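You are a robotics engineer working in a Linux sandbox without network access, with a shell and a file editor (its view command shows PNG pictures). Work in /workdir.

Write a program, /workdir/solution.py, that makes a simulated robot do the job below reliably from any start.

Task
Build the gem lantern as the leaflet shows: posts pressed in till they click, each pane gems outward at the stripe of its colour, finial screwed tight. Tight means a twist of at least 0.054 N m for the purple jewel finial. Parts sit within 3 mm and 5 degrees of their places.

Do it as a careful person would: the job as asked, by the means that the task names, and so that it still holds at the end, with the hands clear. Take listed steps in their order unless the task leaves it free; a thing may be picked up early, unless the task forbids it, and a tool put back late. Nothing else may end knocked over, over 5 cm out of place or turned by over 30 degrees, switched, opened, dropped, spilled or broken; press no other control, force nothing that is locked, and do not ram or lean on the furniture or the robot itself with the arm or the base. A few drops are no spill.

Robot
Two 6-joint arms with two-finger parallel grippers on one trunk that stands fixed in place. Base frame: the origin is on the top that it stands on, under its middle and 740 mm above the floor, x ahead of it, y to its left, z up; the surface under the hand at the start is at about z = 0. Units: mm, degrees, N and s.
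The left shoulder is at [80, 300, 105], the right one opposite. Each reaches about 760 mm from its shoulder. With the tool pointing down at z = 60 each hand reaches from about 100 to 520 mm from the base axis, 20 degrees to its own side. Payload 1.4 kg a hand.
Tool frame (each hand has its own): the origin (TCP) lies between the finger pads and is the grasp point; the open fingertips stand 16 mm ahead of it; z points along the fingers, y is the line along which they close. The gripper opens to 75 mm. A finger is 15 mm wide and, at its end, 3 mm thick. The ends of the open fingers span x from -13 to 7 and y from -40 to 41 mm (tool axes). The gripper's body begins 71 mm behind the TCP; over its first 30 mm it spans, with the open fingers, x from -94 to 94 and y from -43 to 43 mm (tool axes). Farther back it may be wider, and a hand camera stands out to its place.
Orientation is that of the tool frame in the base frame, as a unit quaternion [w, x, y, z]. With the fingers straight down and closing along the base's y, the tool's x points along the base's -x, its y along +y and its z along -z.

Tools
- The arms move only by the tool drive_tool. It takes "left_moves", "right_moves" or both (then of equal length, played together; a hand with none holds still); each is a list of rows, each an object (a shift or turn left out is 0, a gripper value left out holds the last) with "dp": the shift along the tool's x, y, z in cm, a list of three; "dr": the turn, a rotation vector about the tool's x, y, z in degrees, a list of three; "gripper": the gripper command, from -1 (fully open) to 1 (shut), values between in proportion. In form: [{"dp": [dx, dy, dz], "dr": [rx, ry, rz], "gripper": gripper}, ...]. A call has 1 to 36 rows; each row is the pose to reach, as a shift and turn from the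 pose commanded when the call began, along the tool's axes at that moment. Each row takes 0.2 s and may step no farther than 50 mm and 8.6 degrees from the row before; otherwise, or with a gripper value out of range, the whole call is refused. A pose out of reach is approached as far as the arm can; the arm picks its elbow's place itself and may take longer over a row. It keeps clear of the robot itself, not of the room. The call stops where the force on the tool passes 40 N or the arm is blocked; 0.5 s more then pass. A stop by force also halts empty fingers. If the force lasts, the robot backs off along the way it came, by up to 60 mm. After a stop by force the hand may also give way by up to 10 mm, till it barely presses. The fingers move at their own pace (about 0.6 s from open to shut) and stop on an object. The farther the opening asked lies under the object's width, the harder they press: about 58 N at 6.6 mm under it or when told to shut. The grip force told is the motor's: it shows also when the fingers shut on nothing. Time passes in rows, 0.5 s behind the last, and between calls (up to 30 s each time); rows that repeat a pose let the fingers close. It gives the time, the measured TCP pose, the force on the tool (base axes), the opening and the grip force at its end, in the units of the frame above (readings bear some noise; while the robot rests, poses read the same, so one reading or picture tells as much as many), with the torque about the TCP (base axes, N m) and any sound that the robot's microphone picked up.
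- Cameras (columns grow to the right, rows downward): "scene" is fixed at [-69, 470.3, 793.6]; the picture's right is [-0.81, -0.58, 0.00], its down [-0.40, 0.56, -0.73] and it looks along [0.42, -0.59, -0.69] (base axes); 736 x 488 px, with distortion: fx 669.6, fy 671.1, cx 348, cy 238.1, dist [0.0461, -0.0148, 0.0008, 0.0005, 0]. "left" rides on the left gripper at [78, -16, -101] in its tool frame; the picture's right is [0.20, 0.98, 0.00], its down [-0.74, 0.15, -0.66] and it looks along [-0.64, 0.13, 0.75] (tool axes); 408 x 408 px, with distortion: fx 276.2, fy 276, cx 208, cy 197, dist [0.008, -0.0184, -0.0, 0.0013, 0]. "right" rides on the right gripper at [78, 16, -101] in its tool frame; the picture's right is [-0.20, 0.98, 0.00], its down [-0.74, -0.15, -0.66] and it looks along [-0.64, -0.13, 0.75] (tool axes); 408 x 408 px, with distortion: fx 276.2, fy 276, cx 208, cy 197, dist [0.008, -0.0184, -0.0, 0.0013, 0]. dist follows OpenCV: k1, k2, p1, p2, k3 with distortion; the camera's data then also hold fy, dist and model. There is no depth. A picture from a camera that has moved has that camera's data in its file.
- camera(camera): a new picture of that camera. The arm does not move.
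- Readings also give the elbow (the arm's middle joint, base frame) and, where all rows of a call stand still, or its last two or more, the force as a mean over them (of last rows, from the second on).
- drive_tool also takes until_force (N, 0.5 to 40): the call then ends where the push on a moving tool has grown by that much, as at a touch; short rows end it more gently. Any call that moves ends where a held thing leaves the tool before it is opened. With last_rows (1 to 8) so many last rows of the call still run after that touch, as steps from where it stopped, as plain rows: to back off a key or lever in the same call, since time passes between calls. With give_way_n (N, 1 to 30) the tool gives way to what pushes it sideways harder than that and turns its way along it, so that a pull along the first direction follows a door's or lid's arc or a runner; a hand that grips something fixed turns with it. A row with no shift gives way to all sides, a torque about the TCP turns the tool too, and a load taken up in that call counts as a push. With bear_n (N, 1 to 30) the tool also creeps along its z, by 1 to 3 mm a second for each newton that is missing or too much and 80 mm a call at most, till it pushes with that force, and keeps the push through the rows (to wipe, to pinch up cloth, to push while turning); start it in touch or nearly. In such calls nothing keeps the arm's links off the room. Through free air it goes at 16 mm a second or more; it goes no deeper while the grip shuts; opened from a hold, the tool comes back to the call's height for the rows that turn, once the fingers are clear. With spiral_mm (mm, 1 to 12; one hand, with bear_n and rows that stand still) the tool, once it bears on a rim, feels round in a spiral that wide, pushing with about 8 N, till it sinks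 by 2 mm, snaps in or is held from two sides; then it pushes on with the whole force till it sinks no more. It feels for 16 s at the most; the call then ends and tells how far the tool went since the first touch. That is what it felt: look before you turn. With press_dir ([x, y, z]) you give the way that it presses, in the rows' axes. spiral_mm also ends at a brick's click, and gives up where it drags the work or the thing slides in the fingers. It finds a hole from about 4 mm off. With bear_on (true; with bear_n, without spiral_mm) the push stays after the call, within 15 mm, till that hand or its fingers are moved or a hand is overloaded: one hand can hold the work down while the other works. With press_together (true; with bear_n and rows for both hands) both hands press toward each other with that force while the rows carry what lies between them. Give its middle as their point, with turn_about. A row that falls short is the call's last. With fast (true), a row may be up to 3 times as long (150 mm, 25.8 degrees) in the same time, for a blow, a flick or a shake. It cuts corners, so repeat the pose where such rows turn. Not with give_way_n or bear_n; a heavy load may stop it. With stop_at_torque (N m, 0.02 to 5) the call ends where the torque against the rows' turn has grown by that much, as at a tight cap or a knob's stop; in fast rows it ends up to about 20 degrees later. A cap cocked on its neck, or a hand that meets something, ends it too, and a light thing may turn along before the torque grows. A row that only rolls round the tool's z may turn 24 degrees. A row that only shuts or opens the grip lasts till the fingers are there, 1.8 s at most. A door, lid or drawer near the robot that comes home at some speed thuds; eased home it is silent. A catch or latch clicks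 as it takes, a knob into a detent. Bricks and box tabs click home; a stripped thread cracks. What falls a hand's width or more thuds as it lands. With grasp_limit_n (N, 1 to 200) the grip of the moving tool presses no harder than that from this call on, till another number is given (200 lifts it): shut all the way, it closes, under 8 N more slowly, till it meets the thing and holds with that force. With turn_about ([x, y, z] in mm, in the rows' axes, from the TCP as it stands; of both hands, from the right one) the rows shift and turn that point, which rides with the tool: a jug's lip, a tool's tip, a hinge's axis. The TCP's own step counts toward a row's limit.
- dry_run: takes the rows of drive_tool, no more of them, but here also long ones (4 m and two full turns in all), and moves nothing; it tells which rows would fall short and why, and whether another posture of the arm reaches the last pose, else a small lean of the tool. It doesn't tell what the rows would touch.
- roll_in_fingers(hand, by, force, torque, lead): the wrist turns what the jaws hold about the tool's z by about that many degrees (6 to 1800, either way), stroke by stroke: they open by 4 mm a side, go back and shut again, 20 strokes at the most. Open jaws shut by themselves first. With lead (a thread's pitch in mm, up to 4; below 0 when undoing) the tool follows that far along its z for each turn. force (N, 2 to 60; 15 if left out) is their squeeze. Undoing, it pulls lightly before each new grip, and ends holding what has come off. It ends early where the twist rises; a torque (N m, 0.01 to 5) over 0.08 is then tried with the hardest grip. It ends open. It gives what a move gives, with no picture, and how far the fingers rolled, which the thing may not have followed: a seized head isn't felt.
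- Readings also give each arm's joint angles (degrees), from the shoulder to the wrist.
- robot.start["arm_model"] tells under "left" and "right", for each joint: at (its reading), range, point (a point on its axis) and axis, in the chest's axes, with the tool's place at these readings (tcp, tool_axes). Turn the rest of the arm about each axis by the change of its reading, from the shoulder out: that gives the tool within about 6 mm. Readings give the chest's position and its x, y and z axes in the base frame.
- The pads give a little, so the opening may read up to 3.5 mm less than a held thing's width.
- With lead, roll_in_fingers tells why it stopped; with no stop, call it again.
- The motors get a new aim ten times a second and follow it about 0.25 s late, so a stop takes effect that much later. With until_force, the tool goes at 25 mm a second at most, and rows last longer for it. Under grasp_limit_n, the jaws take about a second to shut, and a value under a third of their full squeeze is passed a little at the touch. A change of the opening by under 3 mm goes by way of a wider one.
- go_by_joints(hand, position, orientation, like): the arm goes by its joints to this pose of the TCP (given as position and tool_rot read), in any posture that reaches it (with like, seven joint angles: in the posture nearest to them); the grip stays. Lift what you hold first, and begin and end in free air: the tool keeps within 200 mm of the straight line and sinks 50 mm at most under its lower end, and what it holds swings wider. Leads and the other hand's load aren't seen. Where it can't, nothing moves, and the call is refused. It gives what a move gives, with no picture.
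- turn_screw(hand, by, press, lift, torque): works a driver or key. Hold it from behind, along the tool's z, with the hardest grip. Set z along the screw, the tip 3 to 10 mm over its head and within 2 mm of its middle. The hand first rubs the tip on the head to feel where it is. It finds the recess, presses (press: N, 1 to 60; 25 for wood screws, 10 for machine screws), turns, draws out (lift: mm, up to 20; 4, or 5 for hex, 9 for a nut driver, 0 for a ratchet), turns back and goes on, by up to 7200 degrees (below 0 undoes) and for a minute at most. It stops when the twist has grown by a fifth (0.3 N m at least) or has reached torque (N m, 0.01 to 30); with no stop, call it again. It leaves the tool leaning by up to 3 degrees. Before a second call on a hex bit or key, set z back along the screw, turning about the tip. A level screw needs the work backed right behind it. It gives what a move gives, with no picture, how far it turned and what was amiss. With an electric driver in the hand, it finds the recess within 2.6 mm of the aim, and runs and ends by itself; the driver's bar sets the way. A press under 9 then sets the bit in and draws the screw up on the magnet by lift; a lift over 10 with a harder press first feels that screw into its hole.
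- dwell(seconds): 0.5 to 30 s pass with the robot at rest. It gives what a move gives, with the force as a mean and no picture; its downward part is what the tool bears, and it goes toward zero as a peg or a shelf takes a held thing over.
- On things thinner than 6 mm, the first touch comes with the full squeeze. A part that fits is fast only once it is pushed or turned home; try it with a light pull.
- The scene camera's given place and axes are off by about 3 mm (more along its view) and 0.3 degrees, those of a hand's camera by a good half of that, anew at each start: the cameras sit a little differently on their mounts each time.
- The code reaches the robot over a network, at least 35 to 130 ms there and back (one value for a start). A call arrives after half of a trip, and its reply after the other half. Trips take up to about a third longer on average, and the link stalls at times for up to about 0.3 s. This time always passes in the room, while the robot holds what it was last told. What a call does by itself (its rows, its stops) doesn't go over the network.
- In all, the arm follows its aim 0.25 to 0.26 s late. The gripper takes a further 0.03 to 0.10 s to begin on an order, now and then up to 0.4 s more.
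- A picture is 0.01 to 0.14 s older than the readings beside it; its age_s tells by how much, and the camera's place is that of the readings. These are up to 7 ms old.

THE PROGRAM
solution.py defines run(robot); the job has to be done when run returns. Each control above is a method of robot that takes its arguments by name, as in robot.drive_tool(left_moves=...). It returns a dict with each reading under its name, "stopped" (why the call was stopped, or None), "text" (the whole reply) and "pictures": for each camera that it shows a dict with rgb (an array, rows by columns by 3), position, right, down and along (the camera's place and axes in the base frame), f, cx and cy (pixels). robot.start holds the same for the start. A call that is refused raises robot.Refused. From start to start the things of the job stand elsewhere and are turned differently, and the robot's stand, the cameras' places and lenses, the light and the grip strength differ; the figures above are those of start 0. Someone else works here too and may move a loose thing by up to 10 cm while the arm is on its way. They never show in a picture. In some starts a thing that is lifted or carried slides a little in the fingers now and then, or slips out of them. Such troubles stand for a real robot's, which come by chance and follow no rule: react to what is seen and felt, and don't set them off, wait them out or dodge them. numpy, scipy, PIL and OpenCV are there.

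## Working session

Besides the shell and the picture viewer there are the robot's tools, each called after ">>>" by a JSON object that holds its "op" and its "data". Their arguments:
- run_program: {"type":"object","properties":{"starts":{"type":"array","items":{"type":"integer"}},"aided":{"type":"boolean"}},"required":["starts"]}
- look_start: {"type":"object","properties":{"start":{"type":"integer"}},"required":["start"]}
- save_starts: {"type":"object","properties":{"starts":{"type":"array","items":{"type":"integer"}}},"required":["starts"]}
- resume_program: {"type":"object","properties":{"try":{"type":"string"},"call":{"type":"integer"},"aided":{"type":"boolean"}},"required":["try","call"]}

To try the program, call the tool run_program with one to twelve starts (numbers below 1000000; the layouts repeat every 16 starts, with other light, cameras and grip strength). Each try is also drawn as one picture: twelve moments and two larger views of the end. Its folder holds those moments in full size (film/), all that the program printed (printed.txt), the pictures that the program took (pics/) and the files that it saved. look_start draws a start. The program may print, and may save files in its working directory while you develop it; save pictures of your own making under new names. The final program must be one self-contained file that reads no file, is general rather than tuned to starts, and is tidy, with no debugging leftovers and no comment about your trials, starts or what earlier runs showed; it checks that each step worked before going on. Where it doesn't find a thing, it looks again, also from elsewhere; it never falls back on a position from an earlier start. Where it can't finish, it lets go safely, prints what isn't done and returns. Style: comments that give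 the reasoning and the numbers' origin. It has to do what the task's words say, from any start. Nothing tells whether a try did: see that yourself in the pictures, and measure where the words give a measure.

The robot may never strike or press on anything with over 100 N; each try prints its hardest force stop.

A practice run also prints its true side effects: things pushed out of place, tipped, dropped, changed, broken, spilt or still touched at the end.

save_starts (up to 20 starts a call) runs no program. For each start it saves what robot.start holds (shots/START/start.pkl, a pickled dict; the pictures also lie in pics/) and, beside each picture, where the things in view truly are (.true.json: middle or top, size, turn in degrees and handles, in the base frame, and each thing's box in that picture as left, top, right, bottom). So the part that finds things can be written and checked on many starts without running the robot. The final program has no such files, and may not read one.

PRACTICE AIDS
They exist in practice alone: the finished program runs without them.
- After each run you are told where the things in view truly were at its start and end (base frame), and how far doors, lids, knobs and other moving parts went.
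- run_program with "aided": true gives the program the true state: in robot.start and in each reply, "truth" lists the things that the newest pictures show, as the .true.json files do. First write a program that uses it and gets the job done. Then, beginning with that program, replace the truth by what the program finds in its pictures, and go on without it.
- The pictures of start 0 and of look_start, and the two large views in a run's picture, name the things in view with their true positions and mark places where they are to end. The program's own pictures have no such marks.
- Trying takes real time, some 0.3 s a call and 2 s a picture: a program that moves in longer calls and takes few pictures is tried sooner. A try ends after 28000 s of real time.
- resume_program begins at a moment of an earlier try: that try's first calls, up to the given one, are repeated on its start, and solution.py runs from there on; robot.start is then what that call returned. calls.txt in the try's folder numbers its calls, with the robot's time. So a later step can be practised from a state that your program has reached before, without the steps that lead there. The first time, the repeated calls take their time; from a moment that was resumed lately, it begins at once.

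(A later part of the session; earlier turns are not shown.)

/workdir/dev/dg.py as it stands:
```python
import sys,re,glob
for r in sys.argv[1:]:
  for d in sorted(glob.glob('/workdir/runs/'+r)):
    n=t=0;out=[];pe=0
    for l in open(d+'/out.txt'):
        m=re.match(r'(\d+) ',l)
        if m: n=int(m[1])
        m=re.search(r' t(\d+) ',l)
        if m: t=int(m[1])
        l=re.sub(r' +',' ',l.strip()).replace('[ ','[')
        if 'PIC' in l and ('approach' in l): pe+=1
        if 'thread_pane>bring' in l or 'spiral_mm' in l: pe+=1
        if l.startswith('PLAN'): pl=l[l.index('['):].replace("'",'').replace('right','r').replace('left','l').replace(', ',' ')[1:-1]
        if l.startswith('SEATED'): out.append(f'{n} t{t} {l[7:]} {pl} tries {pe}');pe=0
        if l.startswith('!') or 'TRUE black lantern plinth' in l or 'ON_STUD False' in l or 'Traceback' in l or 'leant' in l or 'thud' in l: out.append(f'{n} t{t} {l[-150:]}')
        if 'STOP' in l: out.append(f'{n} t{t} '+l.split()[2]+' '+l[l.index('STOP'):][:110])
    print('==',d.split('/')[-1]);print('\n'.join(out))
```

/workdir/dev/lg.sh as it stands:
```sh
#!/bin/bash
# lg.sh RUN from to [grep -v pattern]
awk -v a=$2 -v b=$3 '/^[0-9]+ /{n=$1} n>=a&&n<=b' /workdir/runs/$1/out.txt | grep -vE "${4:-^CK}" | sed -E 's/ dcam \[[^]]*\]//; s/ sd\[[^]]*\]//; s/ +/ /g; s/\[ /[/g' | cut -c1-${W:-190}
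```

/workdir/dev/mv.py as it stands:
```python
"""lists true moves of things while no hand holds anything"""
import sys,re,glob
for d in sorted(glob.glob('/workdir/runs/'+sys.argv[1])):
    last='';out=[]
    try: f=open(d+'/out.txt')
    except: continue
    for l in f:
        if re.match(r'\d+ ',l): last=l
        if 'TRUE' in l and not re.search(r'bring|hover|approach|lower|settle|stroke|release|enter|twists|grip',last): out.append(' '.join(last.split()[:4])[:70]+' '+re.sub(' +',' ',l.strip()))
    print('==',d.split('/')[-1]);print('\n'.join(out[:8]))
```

View /workdir/tmp/a.png

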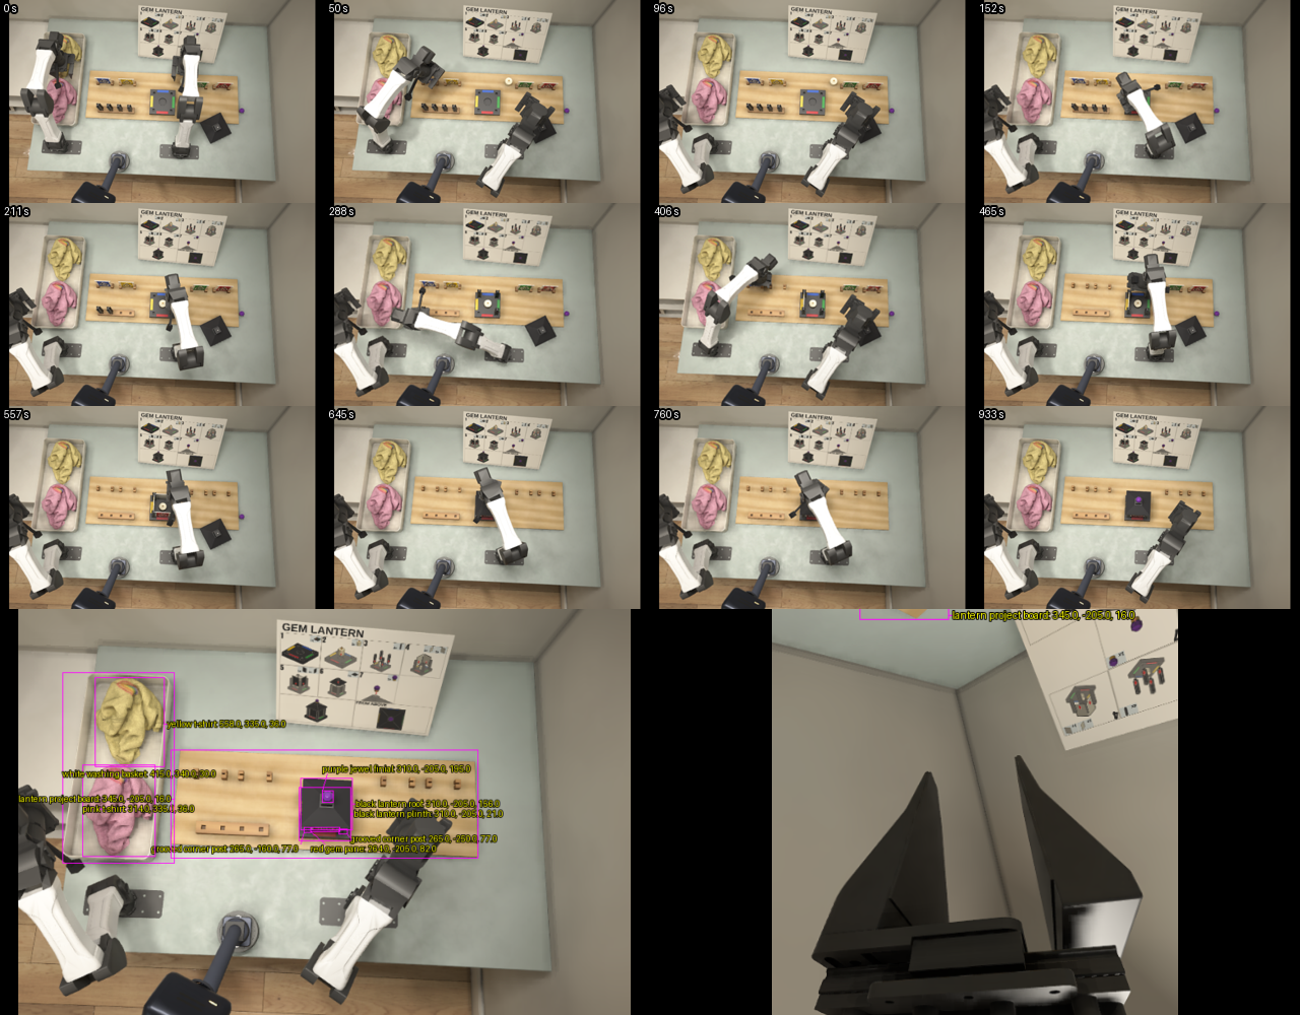

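>>> {"op": "run_program", "data": {"starts": [1,2,7,8,9,12,19,20,22], "aided": true}}

```text
start 1: the program ran to its end; ended at 884 s after 443 calls; force stops 0; side effects: none; picture: runs/021_start1/film.png
truly, at the start (base frame, mm): battery candle middle [426.0, -183.0, 38.0], turned 34.0 degrees; blue gem pane middle [403.0, 105.0, 58.0], turned -90.0 degrees; yellow gem pane middle [403.0, -15.0, 58.0], turned -90.0 degrees; green gem pane middle [403.0, -395.0, 58.0], turned -90.0 degrees; red gem pane middle [403.0, -515.0, 58.0], turned -90.0 degrees; black lantern roof middle [164.0, -487.0, 37.0], turned -64.0 degrees; grooved corner post middle [260.0, 110.0, 70.0], turned -90.0 degrees; grooved corner post middle [260.0, 60.0, 70.0], turned -90.0 degrees; grooved corner post middle [260.0, 10.0, 70.0], turned -90.0 degrees; grooved corner post middle [260.0, -40.0, 70.0], turned -90.0 degrees; purple jewel finial middle [307.0, -572.0, 25.0], turned 126.0 degrees; white washing basket middle [415.0, 340.0, 30.0], turned -90.0 degrees; pink t-shirt middle [314.0, 335.0, 36.0], its own corners (two of the hem, then the upper outer ends) [[307.0, 399.0, 5.0], [294.0, 367.0, 6.0], [333.0, 257.0, 5.0], [282.0, 413.0, 6.0]], the middle of its top edge [346.0, 394.0, 37.0], 20% lying open; black lantern plinth middle [310.0, -205.0, 21.0], turned -90.0 degrees; lantern project board middle [345.0, -205.0, 16.0], turned -90.0 degrees; yellow t-shirt middle [558.0, 335.0, 36.0], its own corners (two of the hem, then the upper outer ends) [[551.0, 399.0, 5.0], [538.0, 367.0, 6.0], [577.0, 257.0, 5.0], [526.0, 413.0, 6.0]], the middle of its top edge [590.0, 394.0, 37.0], 20% lying open
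truly, at the end (base frame, mm): blue gem pane middle [356.0, -205.0, 82.0], turned 90.0 degrees; red gem pane middle [265.0, -205.0, 82.0], turned -90.0 degrees; black lantern roof middle [310.0, -206.0, 156.0], turned 89.0 degrees; grooved corner post middle [265.0, -161.0, 77.0], turned -180.0 degrees; grooved corner post middle [265.0, -251.0, 77.0], turned 179.0 degrees; purple jewel finial middle [310.0, -206.0, 195.0], turned -157.0 degrees; pink t-shirt middle [314.0, 335.0, 36.0], its own corners (two of the hem, then the upper outer ends) [[307.0, 399.0, 5.0], [294.0, 367.0, 6.0], [333.0, 257.0, 5.0], [282.0, 413.0, 6.0]], the middle of its top edge [346.0, 394.0, 37.0], 20% lying open; black lantern plinth middle [310.0, -206.0, 21.0], turned -90.0 degrees; white washing basket middle [415.0, 340.0, 30.0], turned -90.0 degrees; lantern project board middle [345.0, -205.0, 16.0], turned -90.0 degrees
442 The finial bears a twist of 0.20 N m
443 Done: the lantern is built
calls 443 real 811 cpu 31

start 2: the program ran to its end; ended at 536 s after 305 calls; force stops 0; side effects: none; picture: runs/021_start2/film.png
truly, at the start (base frame, mm): battery candle middle [421.0, -270.0, 38.0], turned 31.0 degrees; blue gem pane middle [403.0, 105.0, 58.0], turned -90.0 degrees; yellow gem pane middle [403.0, -15.0, 58.0], turned -90.0 degrees; green gem pane middle [403.0, -395.0, 58.0], turned -90.0 degrees; red gem pane middle [403.0, -515.0, 58.0], turned -90.0 degrees; black lantern roof middle [302.0, -390.0, 40.0], turned -81.0 degrees; grooved corner post middle [260.0, 110.0, 70.0], turned -90.0 degrees; grooved corner post middle [260.0, 60.0, 70.0], turned -90.0 degrees; grooved corner post middle [260.0, 10.0, 70.0], turned -90.0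 degrees; grooved corner post middle [260.0, -40.0, 70.0], turned -90.0 degrees; purple jewel finial middle [301.0, -552.0, 25.0], turned -172.0 degrees; white washing basket middle [415.0, 340.0, 30.0], turned -90.0 degrees; pink t-shirt middle [314.0, 335.0, 36.0], its own corners (two of the hem, then the upper outer ends) [[307.0, 399.0, 5.0], [294.0, 367.0, 6.0], [333.0, 257.0, 5.0], [282.0, 413.0, 6.0]], the middle of its top edge [346.0, 394.0, 37.0], 20% lying open; yellow t-shirt middle [558.0, 335.0, 36.0], its own corners (two of the hem, then the upper outer ends) [[551.0, 399.0, 5.0], [538.0, 367.0, 6.0], [577.0, 257.0, 5.0], [526.0, 413.0, 6.0]], the middle of its top edge [590.0, 394.0, 37.0], 20% lying open; black lantern plinth middle [310.0, -205.0, 21.0], turned -90.0 degrees; lantern project board middle [345.0, -205.0, 16.0], turned -90.0 degrees
truly, at the end (base frame, mm): battery candle middle [310.0, -206.0, 54.0], turned 123.0 degrees; blue gem pane middle [368.0, 107.0, 24.0], turned -95.0 degrees; yellow gem pane middle [311.0, -160.0, 82.0], turned 179.0 degrees; green gem pane middle [403.0, -395.0, 58.0], turned -90.0 degrees; red gem pane middle [403.0, -515.0, 58.0], turned -90.0 degrees; black lantern roof middle [302.0, -390.0, 40.0], turned -81.0 degrees; grooved corner post middle [265.0, -161.0, 77.0], turned 0.0 degrees; grooved corner post middle [355.0, -161.0, 77.0], turned -1.0 degrees; grooved corner post middle [265.0, -251.0, 77.0], turned 179.0 degrees; grooved corner post middle [355.0, -251.0, 77.0], turned -180.0 degrees; pink t-shirt middle [314.0, 335.0, 36.0], its own corners (two of the hem, then the upper outer ends) [[307.0, 399.0, 5.0], [294.0, 367.0, 6.0], [333.0, 257.0, 5.0], [282.0, 413.0, 6.0]], the middle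 of its top edge [346.0, 394.0, 37.0], 20% lying open; black lantern plinth middle [310.0, -206.0, 21.0], turned -90.0 degrees; white washing basket middle [415.0, 340.0, 30.0], turned -90.0 degrees; lantern project board middle [345.0, -205.0, 16.0], turned -90.0 degrees
285 Lost the blue pane; looking for it
301 Neither hand can take the blue pane to its place
302 Neither hand can take the blue pane to its place
303 Neither hand can take the blue pane to its place
304 Neither hand can take the blue pane to its place
304 Gave up: neither hand can take the blue pane to its place
305 Not done: blue pane, red pane, green pane, roof, finial
calls 305 real 466 cpu 36

start 7: the program ran to its end; ended at 918 s after 468 calls; force stops 0; side effects: none; picture: runs/021_start7/film.png
truly, at the start (base frame, mm): battery candle middle [252.0, -677.0, 29.0], turned 60.0 degrees; blue gem pane middle [403.0, 105.0, 58.0], turned -90.0 degrees; yellow gem pane middle [403.0, -15.0, 58.0], turned -90.0 degrees; green gem pane middle [403.0, -395.0, 58.0], turned -90.0 degrees; red gem pane middle [403.0, -515.0, 58.0], turned -90.0 degrees; black lantern roof middle [196.0, -509.0, 38.0], turned -156.0 degrees; grooved corner post middle [260.0, 110.0, 70.0], turned -90.0 degrees; grooved corner post middle [260.0, 60.0, 70.0], turned -90.0 degrees; grooved corner post middle [260.0, 10.0, 70.0], turned -90.0 degrees; grooved corner post middle [260.0, -40.0, 70.0], turned -90.0 degrees; purple jewel finial middle [311.0, -569.0, 25.0], turned 45.0 degrees; white washing basket middle [415.0, 340.0, 30.0], turned -90.0 degrees; pink t-shirt middle [314.0, 335.0, 36.0], its own corners (two of the hem, then the upper outer ends) [[307.0, 399.0, 5.0], [294.0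, 367.0, 6.0], [333.0, 257.0, 5.0], [282.0, 413.0, 6.0]], the middle of its top edge [346.0, 394.0, 37.0], 20% lying open; black lantern plinth middle [310.0, -205.0, 21.0], turned -90.0 degrees; lantern project board middle [345.0, -205.0, 16.0], turned -90.0 degrees; yellow t-shirt middle [558.0, 335.0, 36.0], its own corners (two of the hem, then the upper outer ends) [[551.0, 399.0, 5.0], [538.0, 367.0, 6.0], [577.0, 257.0, 5.0], [526.0, 413.0, 6.0]], the middle of its top edge [590.0, 394.0, 37.0], 20% lying open
truly, at the end (base frame, mm): blue gem pane middle [356.0, -205.0, 82.0], turned 89.0 degrees; red gem pane middle [264.0, -205.0, 82.0], turned -90.0 degrees; black lantern roof middle [310.0, -205.0, 156.0], turned -1.0 degrees; grooved corner post middle [265.0, -160.0, 77.0], turned -180.0 degrees; grooved corner post middle [355.0, -160.0, 77.0], turned -180.0 degrees; grooved corner post middle [265.0, -250.0, 77.0], turned -180.0 degrees; purple jewel finial middle [310.0, -205.0, 195.0], turned 94.0 degrees; pink t-shirt middle [314.0, 335.0, 36.0], its own corners (two of the hem, then the upper outer ends) [[307.0, 399.0, 5.0], [294.0, 367.0, 6.0], [333.0, 257.0, 5.0], [282.0, 413.0, 6.0]], the middle of its top edge [346.0, 394.0, 37.0], 20% lying open; white washing basket middle [415.0, 340.0, 30.0], turned -90.0 degrees; black lantern plinth middle [310.0, -205.0, 21.0], turned -90.0 degrees; lantern project board middle [345.0, -205.0, 16.0], turned -90.0 degrees; yellow t-shirt middle [558.0, 335.0, 36.0], its own corners (two of the hem, then the upper outer ends) [[551.0, 399.0, 5.0], [538.0, 367.0, 6.0], [577.0, 257.0, 5.0], [526.0, 413.0, 6.0]], the middle of its top edge [590.0, 394.0, 37.0], 20% lying open
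467 The finial bears a twist of 0.18 N m
468 Done: the lantern is built
calls 468 real 816 cpu 30

start 8: the program ran to its end; ended at 924 s after 460 calls; force stops 0; side effects: none; picture: runs/021_start8/film.png
truly, at the start (base frame, mm): battery candle middle [417.0, -162.0, 38.0], turned -175.0 degrees; blue gem pane middle [403.0, 105.0, 58.0], turned -90.0 degrees; yellow gem pane middle [403.0, -15.0, 58.0], turned -90.0 degrees; green gem pane middle [403.0, -395.0, 58.0], turned -90.0 degrees; red gem pane middle [403.0, -515.0, 58.0], turned -90.0 degrees; black lantern roof middle [189.0, -377.0, 38.0], turned 100.0 degrees; grooved corner post middle [260.0, 110.0, 70.0], turned -90.0 degrees; grooved corner post middle [260.0, 60.0, 70.0], turned -90.0 degrees; grooved corner post middle [260.0, 10.0, 70.0], turned -90.0 degrees; grooved corner post middle [260.0, -40.0, 70.0], turned -90.0 degrees; purple jewel finial middle [189.0, -584.0, 16.0], turned -33.0 degrees; white washing basket middle [415.0, 340.0, 30.0], turned -90.0 degrees; pink t-shirt middle [314.0, 335.0, 36.0], its own corners (two of the hem, then the upper outer ends) [[307.0, 399.0, 5.0], [294.0, 367.0, 6.0], [333.0, 257.0, 5.0], [282.0, 413.0, 6.0]], the middle of its top edge [346.0, 394.0, 37.0], 20% lying open; black lantern plinth middle [310.0, -205.0, 21.0], turned -90.0 degrees; lantern project board middle [345.0, -205.0, 16.0], turned -90.0 degrees; yellow t-shirt middle [558.0, 335.0, 36.0], its own corners (two of the hem, then the upper outer ends) [[551.0, 399.0, 5.0], [538.0, 367.0, 6.0], [577.0, 257.0, 5.0], [526.0, 413.0, 6.0]], the middle of its top edge [590.0, 394.0, 37.0], 20% lying open
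truly, at the end (base frame, mm): blue gem pane middle [355.0, -206.0, 82.0], turned 90.0 degrees; red gem pane middle [263.0, -207.0, 82.0], turned -89.0 degrees; black lantern roof middle [309.0, -206.0, 156.0], turned 180.0 degrees; grooved corner post middle [264.0, -161.0, 77.0], turned 0.0 degrees; grooved corner post middle [265.0, -251.0, 77.0], turned -179.0 degrees; purple jewel finial middle [309.0, -206.0, 195.0], turned 9.0 degrees; pink t-shirt middle [314.0, 335.0, 36.0], its own corners (two of the hem, then the upper outer ends) [[307.0, 399.0, 5.0], [294.0, 367.0, 6.0], [333.0, 257.0, 5.0], [282.0, 413.0, 6.0]], the middle of its top edge [346.0, 394.0, 37.0], 20% lying open; white washing basket middle [415.0, 340.0, 30.0], turned -90.0 degrees; black lantern plinth middle [309.0, -206.0, 21.0], turned -89.0 degrees; lantern project board middle [345.0, -205.0, 16.0], turned -90.0 degrees; yellow t-shirt middle [558.0, 335.0, 36.0], its own corners (two of the hem, then the upper outer ends) [[551.0, 399.0, 5.0], [538.0, 367.0, 6.0], [577.0, 257.0, 5.0], [526.0, 413.0, 6.0]], the middle of its top edge [590.0, 394.0, 37.0], 20% lying open
459 The finial bears a twist of 0.16 N m
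460 Done: the lantern is built
calls 460 real 822 cpu 32

start 9: the program ran to its end; ended at 956 s after 475 calls; force stops 0; side effects: none; picture: runs/021_start9/film.png
truly, at the start (base frame, mm): battery candle middle [468.0, -86.0, 38.0], turned 178.0 degrees; blue gem pane middle [403.0, 105.0, 58.0], turned -90.0 degrees; yellow gem pane middle [403.0, -15.0, 58.0], turned -90.0 degrees; green gem pane middle [403.0, -395.0, 58.0], turned -90.0 degrees; red gem pane middle [403.0, -515.0, 58.0], turned -90.0 degrees; black lantern roof middle [233.0, -427.0, 40.0], turned 45.0 degrees; grooved corner post middle [260.0, 110.0, 70.0], turned -90.0 degrees; grooved corner post middle [260.0, 60.0, 70.0], turned -90.0 degrees; grooved corner post middle [260.0, 10.0, 70.0], turned -90.0 degrees; grooved corner post middle [260.0, -40.0, 70.0], turned -90.0 degrees; white washing basket middle [415.0, 340.0, 30.0], turned -90.0 degrees; pink t-shirt middle [314.0, 335.0, 36.0], its own corners (two of the hem, then the upper outer ends) [[307.0, 399.0, 5.0], [294.0, 367.0, 6.0], [333.0, 257.0, 5.0], [282.0, 413.0, 6.0]], the middle of its top edge [346.0, 394.0, 37.0], 20% lying open; black lantern plinth middle [310.0, -205.0, 21.0], turned -90.0 degrees; lantern project board middle [345.0, -205.0, 16.0], turned -90.0 degrees; yellow t-shirt middle [558.0, 335.0, 36.0], its own corners (two of the hem, then the upper outer ends) [[551.0, 399.0, 5.0], [538.0, 367.0, 6.0], [577.0, 257.0, 5.0], [526.0, 413.0, 6.0]], the middle of its top edge [590.0, 394.0, 37.0], 20% lying open; gem lantern leaflet middle [644.0, -131.0, 133.0], turned -84.0 degrees
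truly, at the end (base frame, mm): blue gem pane middle [356.0, -206.0, 82.0], turned 90.0 degrees; yellow gem pane middle [310.0, -159.0, 82.0], turned 179.0 degrees; red gem pane middle [264.0, -205.0, 82.0], turned -90.0 degrees; black lantern roof middle [310.0, -205.0, 156.0], turned 89.0 degrees; grooved corner post middle [265.0, -160.0, 77.0], turned -179.0 degrees; grooved corner post middle [355.0, -160.0, 77.0], turned -179.0 degrees; grooved corner post middle [265.0, -250.0, 77.0], turned -179.0 degrees; purple jewel finial middle [310.0, -205.0, 195.0], turned -142.0 degrees; pink t-shirt middle [314.0, 335.0, 36.0], its own corners (two of the hem, then the upper outer ends) [[307.0, 399.0, 5.0], [294.0, 367.0, 6.0], [333.0, 257.0, 5.0], [282.0, 413.0, 6.0]], the middle of its top edge [346.0, 394.0, 37.0], 20% lying open; black lantern plinth middle [310.0, -205.0, 21.0], turned -90.0 degrees; white washing basket middle [415.0, 340.0, 30.0], turned -90.0 degrees; lantern project board middle [345.0, -205.0, 16.0], turned -90.0 degrees
474 The finial bears a twist of 0.17 N m
475 Done: the lantern is built
calls 475 real 878 cpu 35

start 12: the program ran to its end; ended at 836 s after 415 calls; force stops 0; side effects: none; picture: runs/021_start12/film.png
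truly, at the start (base frame, mm): battery candle middle [227.0, 153.0, 38.0], turned -175.0 degrees; blue gem pane middle [403.0, 355.0, 58.0], turned -90.0 degrees; yellow gem pane middle [403.0, 235.0, 58.0], turned -90.0 degrees; green gem pane middle [403.0, -145.0, 58.0], turned -90.0 degrees; red gem pane middle [403.0, -265.0, 58.0], turned -90.0 degrees; black lantern roof middle [260.0, -177.0, 40.0], turned -79.0 degrees; grooved corner post middle [260.0, 360.0, 70.0], turned -90.0 degrees; grooved corner post middle [260.0, 310.0, 70.0], turned -90.0 degrees; grooved corner post middle [260.0, 260.0, 70.0], turned -90.0 degrees; grooved corner post middle [260.0, 210.0, 70.0], turned -90.0 degrees; purple jewel finial middle [310.0, -366.0, 16.0], turned -127.0 degrees; lantern project board middle [345.0, 45.0, 16.0], turned -90.0 degrees; black lantern plinth middle [310.0, 45.0, 21.0], turned -90.0 degrees; pink t-shirt middle [314.0, 585.0, 36.0], its own corners (two of the hem, then the upper outer ends) [[307.0, 649.0, 5.0], [294.0, 617.0, 6.0], [333.0, 507.0, 5.0], [282.0, 663.0, 6.0]], the middle of its top edge [346.0, 644.0, 37.0], 20% lying open; white washing basket middle [415.0, 590.0, 30.0], turned -90.0 degrees; gem lantern leaflet middle [630.0, -14.0, 133.0], turned -88.0 degrees
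truly, at the end (base frame, mm): red gem pane middle [264.0, 46.0, 82.0], turned -91.0 degrees; black lantern roof middle [310.0, 45.0, 156.0], turned -1.0 degrees; grooved corner post middle [265.0, 91.0, 77.0], turned -89.0 degrees; grooved corner post middle [264.0, 1.0, 77.0], turned -180.0 degrees; purple jewel finial middle [310.0, 45.0, 195.0], turned 54.0 degrees; pink t-shirt middle [314.0, 585.0, 36.0], its own corners (two of the hem, then the upper outer ends) [[307.0, 649.0, 5.0], [294.0, 617.0, 6.0], [333.0, 507.0, 5.0], [282.0, 663.0, 6.0]], the middle of its top edge [346.0, 644.0, 37.0], 20% lying open; white washing basket middle [415.0, 590.0, 30.0], turned -90.0 degrees
414 The finial bears a twist of 0.18 N m
415 Done: the lantern is built
calls 415 real 783 cpu 27

start 19: the program ran to its end; ended at 1078 s after 564 calls; force stops 0; side effects: none; picture: runs/021_start19/film.png
truly, at the start (base frame, mm): battery candle middle [198.0, -141.0, 33.0], turned -179.0 degrees; blue gem pane middle [403.0, 205.0, 58.0], turned -90.0 degrees; yellow gem pane middle [403.0, 85.0, 58.0], turned -90.0 degrees; green gem pane middle [403.0, -295.0, 58.0], turned -90.0 degrees; red gem pane middle [403.0, -415.0, 58.0], turned -90.0 degrees; black lantern roof middle [194.0, -317.0, 38.0], turned -13.0 degrees; grooved corner post middle [260.0, 210.0, 70.0], turned -90.0 degrees; grooved corner post middle [260.0, 160.0, 70.0], turned -90.0 degrees; grooved corner post middle [260.0, 110.0, 70.0], turned -90.0 degrees; grooved corner post middle [260.0, 60.0, 70.0], turned -90.0 degrees; purple jewel finial middle [259.0, -582.0, 13.0], turned 2.0 degrees; white washing basket middle [415.0, 440.0, 30.0], turned -90.0 degrees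; pink t-shirt middle [314.0, 435.0, 36.0], its own corners (two of the hem, then the upper outer ends) [[307.0, 499.0, 5.0], [294.0, 467.0, 6.0], [333.0, 357.0, 5.0], [282.0, 513.0, 6.0]], the middle of its top edge [346.0, 494.0, 37.0], 20% lying open; yellow t-shirt middle [558.0, 435.0, 36.0], its own corners (two of the hem, then the upper outer ends) [[551.0, 499.0, 5.0], [538.0, 467.0, 6.0], [577.0, 357.0, 5.0], [526.0, 513.0, 6.0]], the middle of its top edge [590.0, 494.0, 37.0], 20% lying open; black lantern plinth middle [310.0, -105.0, 21.0], turned -90.0 degrees; lantern project board middle [345.0, -105.0, 16.0], turned -90.0 degrees
truly, at the end (base frame, mm): battery candle middle [313.0, -105.0, 54.0], turned -50.0 degrees; blue gem pane middle [359.0, -105.0, 82.0], turned 90.0 degrees; yellow gem pane middle [314.0, -58.0, 82.0], turned 180.0 degrees; red gem pane middle [267.0, -104.0, 82.0], turned -90.0 degrees; black lantern roof middle [313.0, -104.0, 156.0], turned -91.0 degrees; grooved corner post middle [268.0, -59.0, 77.0], turned 180.0 degrees; grooved corner post middle [358.0, -59.0, 77.0], turned -90.0 degrees; grooved corner post middle [268.0, -149.0, 77.0], turned 179.0 degrees; grooved corner post middle [358.0, -149.0, 77.0], turned -1.0 degrees; purple jewel finial middle [313.0, -104.0, 195.0], turned 112.0 degrees; pink t-shirt middle [314.0, 435.0, 36.0], its own corners (two of the hem, then the upper outer ends) [[307.0, 499.0, 5.0], [294.0, 467.0, 6.0], [333.0, 357.0, 5.0], [282.0, 513.0, 6.0]], the middle of its top edge [346.0, 494.0, 37.0], 20% lying open; white washing basket middle [415.0, 440.0, 30.0], turned -90.0 degrees; black lantern plinth middle [313.0, -104.0, 21.0], turned -90.0 degrees
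563 The finial bears a twist of 0.13 N m
564 Done: the lantern is built
calls 564 real 1024 cpu 44

start 20: the program ran to its end; ended at 860 s after 434 calls; force stops 0; side effects: none; picture: runs/021_start20/film.png
truly, at the start (base frame, mm): battery candle middle [334.0, -20.0, 38.0], turned -102.0 degrees; blue gem pane middle [403.0, 405.0, 58.0], turned -90.0 degrees; yellow gem pane middle [403.0, 285.0, 58.0], turned -90.0 degrees; green gem pane middle [403.0, -95.0, 58.0], turned -90.0 degrees; red gem pane middle [403.0, -215.0, 58.0], turned -90.0 degrees; black lantern roof middle [285.0, -150.0, 40.0], turned -90.0 degrees; grooved corner post middle [260.0, 410.0, 70.0], turned -90.0 degrees; grooved corner post middle [260.0, 360.0, 70.0], turned -90.0 degrees; grooved corner post middle [260.0, 310.0, 70.0], turned -90.0 degrees; grooved corner post middle [260.0, 260.0, 70.0], turned -90.0 degrees; purple jewel finial middle [230.0, -269.0, 25.0], turned 161.0 degrees; black lantern plinth middle [310.0, 95.0, 21.0], turned -90.0 degrees; lantern project board middle [345.0, 95.0, 16.0], turned -90.0 degrees; gem lantern leaflet middle [633.0, 200.0, 133.0], turned -97.0 degrees; pink t-shirt middle [314.0, 635.0, 36.0], its own corners (two of the hem, then the upper outer ends) [[307.0, 699.0, 5.0], [294.0, 667.0, 6.0], [333.0, 557.0, 5.0], [282.0, 713.0, 6.0]], the middle of its top edge [346.0, 694.0, 37.0], 20% lying open; white washing basket middle [415.0, 640.0, 30.0], turned -90.0 degrees
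truly, at the end (base frame, mm): red gem pane middle [264.0, 94.0, 82.0], turned -90.0 degrees; black lantern roof middle [310.0, 94.0, 156.0], turned 0.0 degrees; grooved corner post middle [265.0, 139.0, 77.0], turned -89.0 degrees; grooved corner post middle [265.0, 49.0, 77.0], turned -179.0 degrees; purple jewel finial middle [310.0, 94.0, 195.0], turned -84.0 degrees; pink t-shirt middle [314.0, 635.0, 36.0], its own corners (two of the hem, then the upper outer ends) [[307.0, 699.0, 5.0], [294.0, 667.0, 6.0], [333.0, 557.0, 5.0], [282.0, 713.0, 6.0]], the middle of its top edge [346.0, 694.0, 37.0], 20% lying open; lantern project board middle [345.0, 95.0, 16.0], turned -90.0 degrees; white washing basket middle [415.0, 640.0, 30.0], turned -90.0 degrees
433 The finial bears a twist of 0.22 N m
434 Done: the lantern is built
calls 434 real 798 cpu 31

start 22: the program ran to its end; ended at 844 s after 420 calls; force stops 0; side effects: none; picture: runs/021_start22/film.png
truly, at the start (base frame, mm): battery candle middle [406.0, -172.0, 38.0], turned 97.0 degrees; blue gem pane middle [353.0, 455.0, 58.0], turned -90.0 degrees; yellow gem pane middle [353.0, 335.0, 58.0], turned -90.0 degrees; green gem pane middle [353.0, -45.0, 58.0], turned -90.0 degrees; red gem pane middle [353.0, -165.0, 58.0], turned -90.0 degrees; black lantern roof middle [243.0, -51.0, 40.0], turned -107.0 degrees; grooved corner post middle [210.0, 460.0, 70.0], turned -90.0 degrees; grooved corner post middle [210.0, 410.0, 70.0], turned -90.0 degrees; grooved corner post middle [210.0, 360.0, 70.0], turned -90.0 degrees; grooved corner post middle [210.0, 310.0, 70.0], turned -90.0 degrees; purple jewel finial middle [243.0, -247.0, 25.0], turned -46.0 degrees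; pink t-shirt middle [264.0, 685.0, 36.0], its own corners (two of the hem, then the upper outer ends) [[257.0, 749.0, 5.0], [244.0, 717.0, 6.0], [283.0, 607.0, 5.0], [232.0, 763.0, 6.0]], the middle of its top edge [296.0, 744.0, 37.0], 20% lying open; white washing basket middle [365.0, 690.0, 30.0], turned -90.0 degrees; yellow t-shirt middle [508.0, 685.0, 36.0], its own corners (two of the hem, then the upper outer ends) [[501.0, 749.0, 5.0], [488.0, 717.0, 6.0], [527.0, 607.0, 5.0], [476.0, 763.0, 6.0]], the middle of its top edge [540.0, 744.0, 37.0], 20% lying open; black lantern plinth middle [260.0, 145.0, 21.0], turned -90.0 degrees; lantern project board middle [295.0, 145.0, 16.0], turned -90.0 degrees
truly, at the end (base frame, mm): red gem pane middle [214.0, 144.0, 82.0], turned -90.0 degrees; black lantern roof middle [260.0, 145.0, 156.0], turned -91.0 degrees; grooved corner post middle [215.0, 190.0, 77.0], turned -179.0 degrees; grooved corner post middle [215.0, 100.0, 77.0], turned 180.0 degrees; grooved corner post middle [305.0, 100.0, 77.0], turned -90.0 degrees; purple jewel finial middle [260.0, 145.0, 195.0], turned 38.0 degrees; black lantern plinth middle [260.0, 145.0, 21.0], turned -90.0 degrees; lantern project board middle [295.0, 145.0, 16.0], turned -90.0 degrees; pink t-shirt middle [264.0, 685.0, 36.0], its own corners (two of the hem, then the upper outer ends) [[257.0, 749.0, 5.0], [244.0, 717.0, 6.0], [283.0, 607.0, 5.0], [232.0, 763.0, 6.0]], the middle of its top edge [296.0, 744.0, 37.0], 20% lying open
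419 The finial bears a twist of 0.19 N m
420 Done: the lantern is built
calls 420 real 767 cpu 27
```

```bash
cd /workdir; python dev/dg.py '021*' | grep -vE "True .* tries 1$|Done|twist of|stroke STOP|Neither" | cut -c1-130; python dev/mv.py '021*' | grep -v '^$' | head -30
```

```text
== 021_start1
194 t349 yellow pane False [-5.5 1.1 1.3] r[3.6 -0.6 -0.7] (r 1.5 15) tries 5
198 t356 yellow pane True [0.1 -0.9 0.3] r[0.2 0.3 -0.9] (r 1.5 15) tries 0
252 t454 blue pane True [-0.1 0.2 0.7] r[0.3 0.1 0.2] (r 2.9 35) tries 2
270 t492 seat_pane>slide_pane>bring STOP stopped in row 16 (right hand): the force on the tool changed by as much as was asked; th
== 021_start12
134 t237 seat_post>enter STOP stopped in row 3 (left hand): it sank and bears again, or is held from two sides; the commanded pose
191 t324 yellow pane True [0.4 0. 0.5] r[0.3 -0.1 0.2] (l 1.5 20) tries 6
== 021_start19
156 t294 seat_post>enter STOP stopped in row 3 (left hand): it sank and bears again, or is held from two sides; the commanded pose
183 t333 seat_post>enter STOP stopped in row 3 (left hand): it sank and bears again, or is held from two sides; the commanded pose
239 t443 blue pane True [0.3 0. 0.6] r[0.4 0.1 0.2] (r 1.7 25) tries 10
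288 t535 yellow pane True [-0.6 -0.1 0.6] r[0.6 0. 0.1] (l 2.3 25) tries 2
384 t708 TRUE black lantern plinth [3. 1. 21.] -90.0 0
563 t1073 finial True [0. -0. 0.] r[-0. 0. -89.] (r 1.5 25) tries 2
== 021_start2
200 t358 yellow pane True [1. -0.3 1. ] r[-0. -0. 0.1] (r 1.4 15) tries 5
283 t475 put_back>set_down STOP stopped in row 7 (left hand): the force on the tool changed by as much as was asked; the commanded
285 t479 ! Lost the blue pane; looking for it
304 t524 ! Gave up: neither hand can take the blue pane to its place
305 t536 ! Not done: blue pane, red pane, green pane, roof, finial
== 021_start20
125 t235 seat_post>enter STOP stopped in row 3 (left hand): it sank and bears again, or is held from two sides; the commanded pose
203 t351 yellow pane True [-0.2 -0.1 0.5] r[0.8 0. -0.1] (l 1.0 20) tries 6
284 t502 green pane False [4.1 3.5 1.4] r[-1.9 -0.1 0.6] (l 3.0 25) tries 1
288 t512 green pane True [1.1 1. 0.1] r[-0.3 -0.1 1. ] (l 3.0 25) tries 0
== 021_start22
183 t325 yellow pane True [0.4 -0. 0.4] r[0.4 -0. -0.1] (l 1.2 20) tries 5
235 t426 red pane False [-2. 2.4 1.4] r[1.6 0.4 -0.8] (r 2.2 30) tries 1
240 t438 red pane True [-2.6 -0.5 -0.3] r[1.9 0.2 -1. ] (r 2.2 30) tries 0
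== 021_start7
211 t367 yellow pane True [-0. -0. 0.6] r[0.5 -0. -0.5] (r 1.6 20) tries 5
265 t464 blue pane True [-0.1 0.1 0.8] r[0.1 -0.1 -0.2] (r 3.4 35) tries 2
283 t502 seat_pane>slide_pane>bring STOP stopped in row 16 (right hand): the force on the tool changed by as much as was asked; th
== 021_start8
196 t361 yellow pane True [0.8 -0.2 0.9] r[-0. 0.1 -0.2] (r 1.5 20) tries 5
256 t467 blue pane True [0.4 0. 0.3] r[0.1 0. 0. ] (r 3.0 35) tries 2
275 t507 seat_pane>slide_pane>bring STOP stopped in row 17 (right hand): the force on the tool changed by as much as was asked; th
312 t573 green pane True [0.6 0. 0.6] r[0.4 0.1 -0.1] (r 1.1 20) tries 2
== 021_start9
195 t360 yellow pane True [0.8 -0.1 0.8] r[0.2 0.2 -0.5] (r 1.6 20) tries 5
266 t485 blue pane True [0.2 0. 0.8] r[0.2 0. -0.1] (r 3.1 35) tries 4
288 t530 seat_pane>slide_pane>bring STOP stopped in row 16 (right hand): the force on the tool changed by as much as was asked; th
289 t533 seat_pane>slide_pane>bring STOP stopped in row 14 (right hand): the force on the tool changed by as much as was asked; th
== 021_start1
== 021_start12
== 021_start19
== 021_start2
283 L put_back>set_down 13 TRUE blue gem pane [100. 307. 77.] -89.0 9
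287 L check_loose_parts>find>confirm>close_ups>look_at>travel>follow 9 TRUE blue gem pane [ 58. 312. 24.] -95.0 106
== 021_start20
== 021_start22
== 021_start7
== 021_start8
== 021_start9
```

```bash
cd /workdir && W=135 dev/lg.sh 021_start2 201 240 'board|^CK|plinth|roof|finial' | awk '/ pane 0\./{if(p)next;p=1;print;next}{p=0;print}'; echo ...; W=135 dev/lg.sh 021_start2 241 288 'board|^CK|plinth|roof|finial|PIC|align|pane 0' | grep -E "TRUE|strain|set_down" | awk 'NR%2==0' | head -40
```

```text
201 PIC scene check_loose_parts>look
PLAN blue pane [('left', 1.0, 0), ('right', 2.8, 35)]
202 R park>travel>follow 16 t363 [223.5 -394.4 322.7] F [0.5 0.3 -0.1] tz 0.01 w 16.5 g0 
203 L pick>travel>follow 24 t369 [403. 109.7 134.4] F [-1.5 1.2 -1. ] tz 0.03 w 15.3 g0 
204 PIC left pick>sight>look
 blue pane 0.80 [95.1 309.9 9. ] r[-1.4 -0. 179.8] 
205 L pick>line 3 t370 [403.3 109.4 133.4] F [-2. 1.8 -1.1] tz 0.01 w 15.3 g0 
206 L pick>line 11 until_force=12 t374 [403.4 110.6 80.6] F [0.3 -0.4 0.3] tz 0.03 w 15.3 g0 
207 PIC left pick>sight>look
 blue pane 0.84 [95.1 310. 9. ] r[-1.3 -0. 179.9] 
208 L pick>settle>line 3 t375 [403.1 111.6 80. ] F [0.1 -0.2 -0.6] tz 0.02 w 15.3 g0 
209 L pick>settle>line 3 t376 [403.3 110.1 80.8] F [-1.7 1.5 -0.2] tz -0.01 w 15.3 g0 
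210 L pick>settle>line 3 t377 [402.6 110.6 77.9] F [2.6 -1.4 0.5] tz -0.01 w 15.3 g0 
211 L pick>settle>line 3 t378 [403.4 109.4 80.1] F [-1.4 1.1 -0.5] tz -0.01 w 15.3 g0 
212 L pick>grip 6 grasp_limit_n=200 t380 [403.4 109.5 80.1] F [-0.1 0.1 0. ] tz -0.03 w 3.7 g53 
213 L lift>bring 11 t383 [403.7 109.8 113. ] F [-2. 1.5 -1.5] tz -0.01 w 3.7 g54 
 TRUE blue gem pane [93. 310. 91.] -90.0 1
214 L hover>travel>follow 31 t390 [404. 109.5 118.5] F [0.9 -0.2 -0.1] tz -0.02 w 3.7 g53 
 TRUE blue gem pane [93. 314. 97.] 90.0 1
215 PIC left hover>watch>look
 blue pane 0.59 [93.4 315.9 45.2] r[0.8 -3.1 -1.5] own [0.5 0.2 0.7 -1. -2.3 1.3]
216 PIC scene hover>look
 blue pane 1.00 [93.5 315.5 46.3] r[0.8 -3.1 -1.4] own [0.9 0.2 0. -1. -2.4 1.3]
217 L enter>approach>line 5 t392 [405.2 109.8 109.8] F [2.4 -1. 0.3] tz -0.02 w 3.7 g53 
 TRUE blue gem pane [95. 313. 88.] 91.0 2
218 PIC left enter>approach>watch>look
 blue pane 0.67 [95.6 312.6 37.1] r[-0.2 -0.4 -0.3] own [0.9 0.1 0.3 -1. -2.3 1.4]
219 L enter>approach>align>settle>line 3 t393 [405.5 109.6 108. ] F [0.3 -0.2 0.1] tz -0.03 w 3.7 g53 
220 L enter>approach>align>settle>line 3 t394 [405.1 109.8 106.1] F [1.5 -0.6 0.3] tz 0.00 w 3.7 g53 
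 TRUE blue gem pane [94. 313. 84.] 92.0 3
221 L enter>approach>align>settle>line 3 t395 [405.7 109.9 106.4] F [-0.2 0. -0.5] tz -0.02 w 3.7 g53 
222 L enter>lower>line 6 t397 [406. 109.7 100.8] F [-0.9 -0.1 -0.6] tz -0.04 w 3.7 g53 
 TRUE blue gem pane [95. 313. 79.] 92.0 3
 strain at 18.5: 0.4 slack 0.0 [0.6 -0.2 19.1]
223 L enter>lower>line 4 t398 [405.8 109.6 99.4] F [1.7 0.2 5.8] tz 0.03 w 3.7 g53 
 strain at 15.0: 4.6 slack 0.0 [0.2 -0.6 17.7]
224 L enter>approach>line 6 t400 [406.1 108.9 109.8] F [-1. 0.5 -0.7] tz -0.01 w 3.7 g53 
 TRUE blue gem pane [96. 313. 88.] 92.0 3
225 PIC left enter>approach>watch>look
 blue pane 0.71 [97. 311.5 37. ] r[-0.3 0.3 0.2] own [0.8 0.1 0.4 -1. -2.3 1.5]
226 L enter>approach>align>settle>line 3 t402 [404.6 110.1 107.5] F [1.9 -0.4 0.3] tz -0.01 w 3.7 g53 
 TRUE blue gem pane [95. 314. 86.] 92.0 3
227 L enter>approach>align>settle>line 3 t403 [404.4 109.1 107.3] F [-0.5 0.4 -0.6] tz -0.02 w 3.7 g53 
228 L enter>approach>align>settle>line 3 t404 [405.5 109.7 107.4] F [-1.9 0.8 -1.1] tz -0.01 w 3.7 g53 
229 L enter>lower>line 6 t406 [406.7 109.7 100. ] F [-1.2 0.5 -0.1] tz 0.02 w 3.7 g52 
 TRUE blue gem pane [96. 313. 79.] 91.0 3
 strain at 18.5: -0.4 slack 0.0 [1.2 0.2 18.1]
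230 L enter>lower>line 4 t407 [405.2 108.5 99. ] F [1.4 0.6 6.8] tz -0.01 w 3.7 g53 
 strain at 15.0: 4.4 slack 0.0 [-0.1 -1.3 17.1]
231 L enter>approach>line 6 t409 [406.6 110.2 110.7] F [-1.6 0.4 -1.5] tz -0.01 w 3.7 g53 
 TRUE blue gem pane [96. 313. 89.] 91.0 3
232 PIC left enter>approach>watch>look
 blue pane 0.69 [97.5 311.9 37.8] r[-0.4 0.1 -0.2] own [0.8 0.1 0.5 -1. -2.2 1.5]
233 L enter>approach>align>settle>line 3 t410 [406.9 112.5 107.4] F [-1.6 0.4 -0.9] tz 0.02 w 3.7 g53 
 TRUE blue gem pane [96. 315. 86.] 91.0 2
234 L enter>approach>align>settle>line 3 t411 [405.8 112.2 105.8] F [0.8 -0.8 -0.5] tz 0.03 w 3.7 g53 
 TRUE blue gem pane [95. 315. 84.] 91.0 3
235 L enter>approach>align>settle>line 3 t412 [407.2 111.7 108.2] F [-2. 1.1 -0.8] tz 0.04 w 3.7 g53 
 TRUE blue gem pane [97. 315. 87.] 92.0 3
236 L enter>approach>align>settle>line 3 t414 [406.3 112.5 105.9] F [1.5 -0.5 0.2] tz 0.01 w 3.7 g53 
 TRUE blue gem pane [96. 315. 84.] 92.0 3
237 L enter>lower>line 5 t415 [406.9 111.2 102.9] F [1. 0. 2.8] tz 0.02 w 3.7 g53 
 TRUE blue gem pane [97. 315. 82.] 92.0 3
 strain at 18.5: 3.3 slack 0.1 [1.5 1.4 20.9]
238 L enter>approach>line 5 t417 [405.2 108.7 111.2] F [0.3 0.4 -0.9] tz -0.01 w 3.7 g53 
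 TRUE blue gem pane [95. 313. 89.] 92.0 3
239 PIC left enter>approach>watch>look
 blue pane 0.70 [96.6 312.3 37.8] r[-0.2 -0.1 0.2] own [0.8 0.1 0.6 -1. -2.2 1.5]
240 L enter>approach>align>settle>line 3 t418 [403.4 106. 108.1] F [0.7 -0.2 0.3] tz 0.03 w 3.7 g53 
 TRUE blue gem pane [93. 310. 87.] 91.0 3
...
 TRUE blue gem pane [94. 310. 81.] 91.0 2
 TRUE blue gem pane [97. 311. 89.] 91.0 2
 TRUE blue gem pane [96. 312. 84.] 91.0 3
 TRUE blue gem pane [97. 312. 82.] 91.0 3
 TRUE blue gem pane [93. 314. 88.] 91.0 3
 TRUE blue gem pane [92. 314. 82.] 91.0 3
 TRUE blue gem pane [95. 313. 91.] 91.0 3
 TRUE blue gem pane [95. 312. 79.] 91.0 1
 strain at 18.5: 9.6 slack 0.4 [-1.3 -3.7 23.8]
 TRUE blue gem pane [95. 312. 78.] 91.0 4
 TRUE blue gem pane [96. 312. 81.] 91.0 5
283 L put_back>set_down 13 until_force=8 t475 [409.7 108.6 98.8] F [-1.3 1.5 -1.1] tz 0.03 w 3.7 g53 STOP stopped in row 7 (left hand):
 TRUE blue gem pane [97. 313. 69.] -90.0 25
```

```bash
cd /workdir && W=150 dev/lg.sh 021_start19 360 404 'board 0|^CK|plinth [01]|roof|pane|candle|PIC' | awk '/ finial 0\./{if(p)next;p=1;print;next}{p=0;print}'; W=150 dev/lg.sh 021_start19 520 562 'board 0|^CK|plinth [01]|roof|pane|candle|PIC' | grep -oE "^[0-9]+ . [a-z_>]+|tz [-0-9.]+" | paste - - | awk '{printf "%s ", $5}'
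```

```text
360 R land>lower>line 3 t667 [313.6 -110.1 177.3] F [-0.4 0. -1.1] tz -0.02 w 27.4 g54 
 strain at 2.0: -1.0 slack 0.0 [0.4 0.2 1.4]
361 R land>lower>line 4 t668 [313.3 -110. 177.1] F [1.8 -0.6 5.7] tz 0.05 w 27.4 g54 
 strain at 0.0: 3.1 slack 0.0 [0.3 0.5 1.2]
362 R land>lower>line 4 t670 [313.2 -109.2 176.6] F [-0.2 -1.3 8.1] tz 0.03 w 27.4 g54 
 strain at -2.0: 5.4 slack 0.0 [0.1 1.4 0.7]
363 R release>grip 3 t671 [312.8 -109.2 176.4] F [0.7 -0. 0.9] tz -0.03 w 46.2 g0 
364 R release>line 8 t674 [314.6 -108.8 208.9] F [-0.9 -0.2 -1.2] tz -0.03 w 46.2 g0 
 board 1.00 
 finial 0.78 [-51.4 -493.1 15.8] r[-1.9 57.2 95.3] 
PLAN finial [('right', 3.1, 45), ('right', 1.5, 25)]
367 R pick>travel>follow 27 t683 [259.9 -573. 50.7] F [-0.8 0.7 0.4] tz 0.00 w 42.6 g0 
 finial 0.85 [-51.1 -493.2 15. ] r[-2. 57.2 95. ] 
369 R pick>line 3 t684 [259.9 -572.6 48.2] F [1.7 -0.5 0.1] tz 0.01 w 42.6 g0 
370 R pick>line 7 until_force=12 t687 [259. -571.6 23.2] F [0. 0.3 1.3] tz 0.01 w 42.6 g0 
 board 1.00 
 finial 0.80 [-51.1 -493.2 14.7] r[-2. 57.2 95. ] 
372 R pick>settle>line 4 t688 [259.7 -573.6 22.1] F [-1.2 0.7 0.1] tz 0.00 w 42.6 g0 
373 R pick>settle>line 3 t689 [261.6 -573.6 21.7] F [-1.1 0.9 0.1] tz 0.00 w 42.6 g0 
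374 R pick>grip 6 grasp_limit_n=20 t692 [261.5 -573.8 21.9] F [-0.1 0. -0. ] tz 0.01 w 25.0 g16 
375 R lift>bring 10 t695 [262.2 -574.7 49. ] F [0.2 -0.2 -0.8] tz -0.02 w 25.0 g16 
 TRUE purple jewel finial [-50. -478. 40.] 2.0 90
376 R hover>travel>follow 25 t701 [288.9 -272.6 50.6] F [-0.5 0.4 -0.5] tz 0.03 w 25.0 g16 
 TRUE purple jewel finial [-20. -161. 41.] 7.0 3
 board 1.00 
 finial 0.78 [-19.8 -160.8 24.1] r[-0.7 -0.1 75.4] own [-0.2 -0.5 0.8 0. 0.8 -0.5]
379 R approach>line 5 t703 [287.7 -272.8 43.2] F [-0.1 0.2 -0.2] tz -0.02 w 25.0 g16 
 TRUE purple jewel finial [-21. -161. 34.] 7.0 3
 board 1.00 
 finial 0.75 [-21.2 -160.4 16.3] r[-0.3 -0.1 74.8] own [-0.4 -0.6 1.1 -0.2 0.9 -0.4]
381 R approach>align>settle>line 3 t704 [288.6 -273.4 38.5] F [-0.2 0.2 0.2] tz -0.03 w 25.0 g17 
 TRUE purple jewel finial [-20. -162. 29.] 7.0 4
382 R land>lower>line 3 t705 [288.6 -273.2 37.4] F [-0.8 -0.2 3.4] tz -0.05 w 25.0 g16 
 strain at 2.0: 1.2 slack 0.1 [0.1 0.1 2.1]
383 R land>lower>line 4 t707 [288.4 -273.1 37.8] F [-3.1 -2.2 13.1] tz -0.37 w 25.0 g16 
 strain at 0.0: 6.9 slack 0.1 [0.3 0.2 2.5]
384 R release>grip 3 t708 [285.9 -271.4 39.4] F [-4.5 -1.5 13.1] tz -0.52 w 41.1 g0 
 TRUE purple jewel finial [-18. -163. 25.] 8.0 0
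 TRUE black lantern plinth [3. 1. 21.] -90.0 0
 TRUE lantern project board [35. 0. 16.] -90.0 0
385 R release>line 6 t710 [289. -271.2 58.9] F [-0.3 -0. -0.7] tz -0.05 w 42.2 g0 
 finial 0.88 [-20.4 -162.5 7.5] r[0.5 -1.4 72.1] 
PLAN finial [('right', 1.5, 25)]
388 R pick>travel>follow 36 t719 [291.3 -262.4 77.2] F [0.8 0.5 0.8] tz 0.03 w 42.2 g0 
389 R pick>travel>follow 4 t720 [289. -267.3 62.9] F [-0.4 -0.1 -0.1] tz 0.03 w 42.2 g0 
 finial 0.88 [-20.6 -163. 9.8] r[0.9 -1.3 72.6] 
391 R pick>line 3 t722 [290.5 -266.8 65.8] F [-0.2 -0.4 -1. ] tz -0.02 w 42.2 g0 
392 R pick>line 7 until_force=12 t724 [288.2 -267.6 36.2] F [0. -0.1 0.8] tz 0.01 w 42.2 g0 
 finial 0.87 [-20.9 -163. 9.7] r[1.2 -1.4 73. ] 
394 R pick>settle>line 3 t725 [290.4 -266.2 37. ] F [-1. -0.5 -0.3] tz -0.02 w 42.2 g0 
395 R pick>settle>line 3 t726 [289.4 -267.8 35.3] F [0.7 0.9 0. ] tz 0.01 w 42.2 g0 
396 R pick>grip 6 grasp_limit_n=20 t729 [288.9 -267.3 35.3] F [-0.1 0.1 -0. ] tz 0.04 w 24.9 g16 
397 R lift>bring 10 t732 [288.4 -266.7 61.4] F [-0.2 0. -1.5] tz 0.01 w 24.9 g16 
 TRUE purple jewel finial [-22. -164. 51.] 8.0 0
398 R seat_finial>hover>travel>follow 27 t738 [310.3 -107.7 228.4] F [-0.2 -0.3 -0.6] tz 0.05 w 24.9 g16 
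 TRUE purple jewel finial [-1. -1. 218.] 56.0 2
 finial 0.77 [-0.3 -0.8 202.9] r[0.8 0.2 121.2] own [-0.6 -0.4 -0.3 0. 0.5 -0.9]
401 R seat_finial>hover>travel>follow 14 t742 [312.5 -110.4 227.9] F [-1.3 -0.5 -1.7] tz 0.00 w 24.9 g17 
 TRUE purple jewel finial [1. 0. 217.] 113.0 2
 finial 0.81 [1.6 -0.3 202.2] r[0.6 0. 179.6] own [-0.5 -0.3 -0.4 -0.4 0.6 -1.4]
404 R seat_finial>approach>line 5 t744 [313.5 -110. 219.1] F [1.6 1. 1.2] tz 0.02 w 24.9 g17 
 TRUE purple jewel finial [2. 0. 209.] 114.0 2
0.04 -0.03 0.03 -0.02 0.03 0.02 0.02 -0.05 -0.02 0.22 0.01 -0.02 0.02 0.01 0.03 0.07 0.02 0.04 0.01 0.04 0.01 0.01 0.03 0.00 0.05 0.16 0.13 0.12 0.11 0.20 0.06 0.09 0.10 0.12 0.17 0.15 0.16 0.31 0.23 0.23 0.20 0.01 0.05 
```

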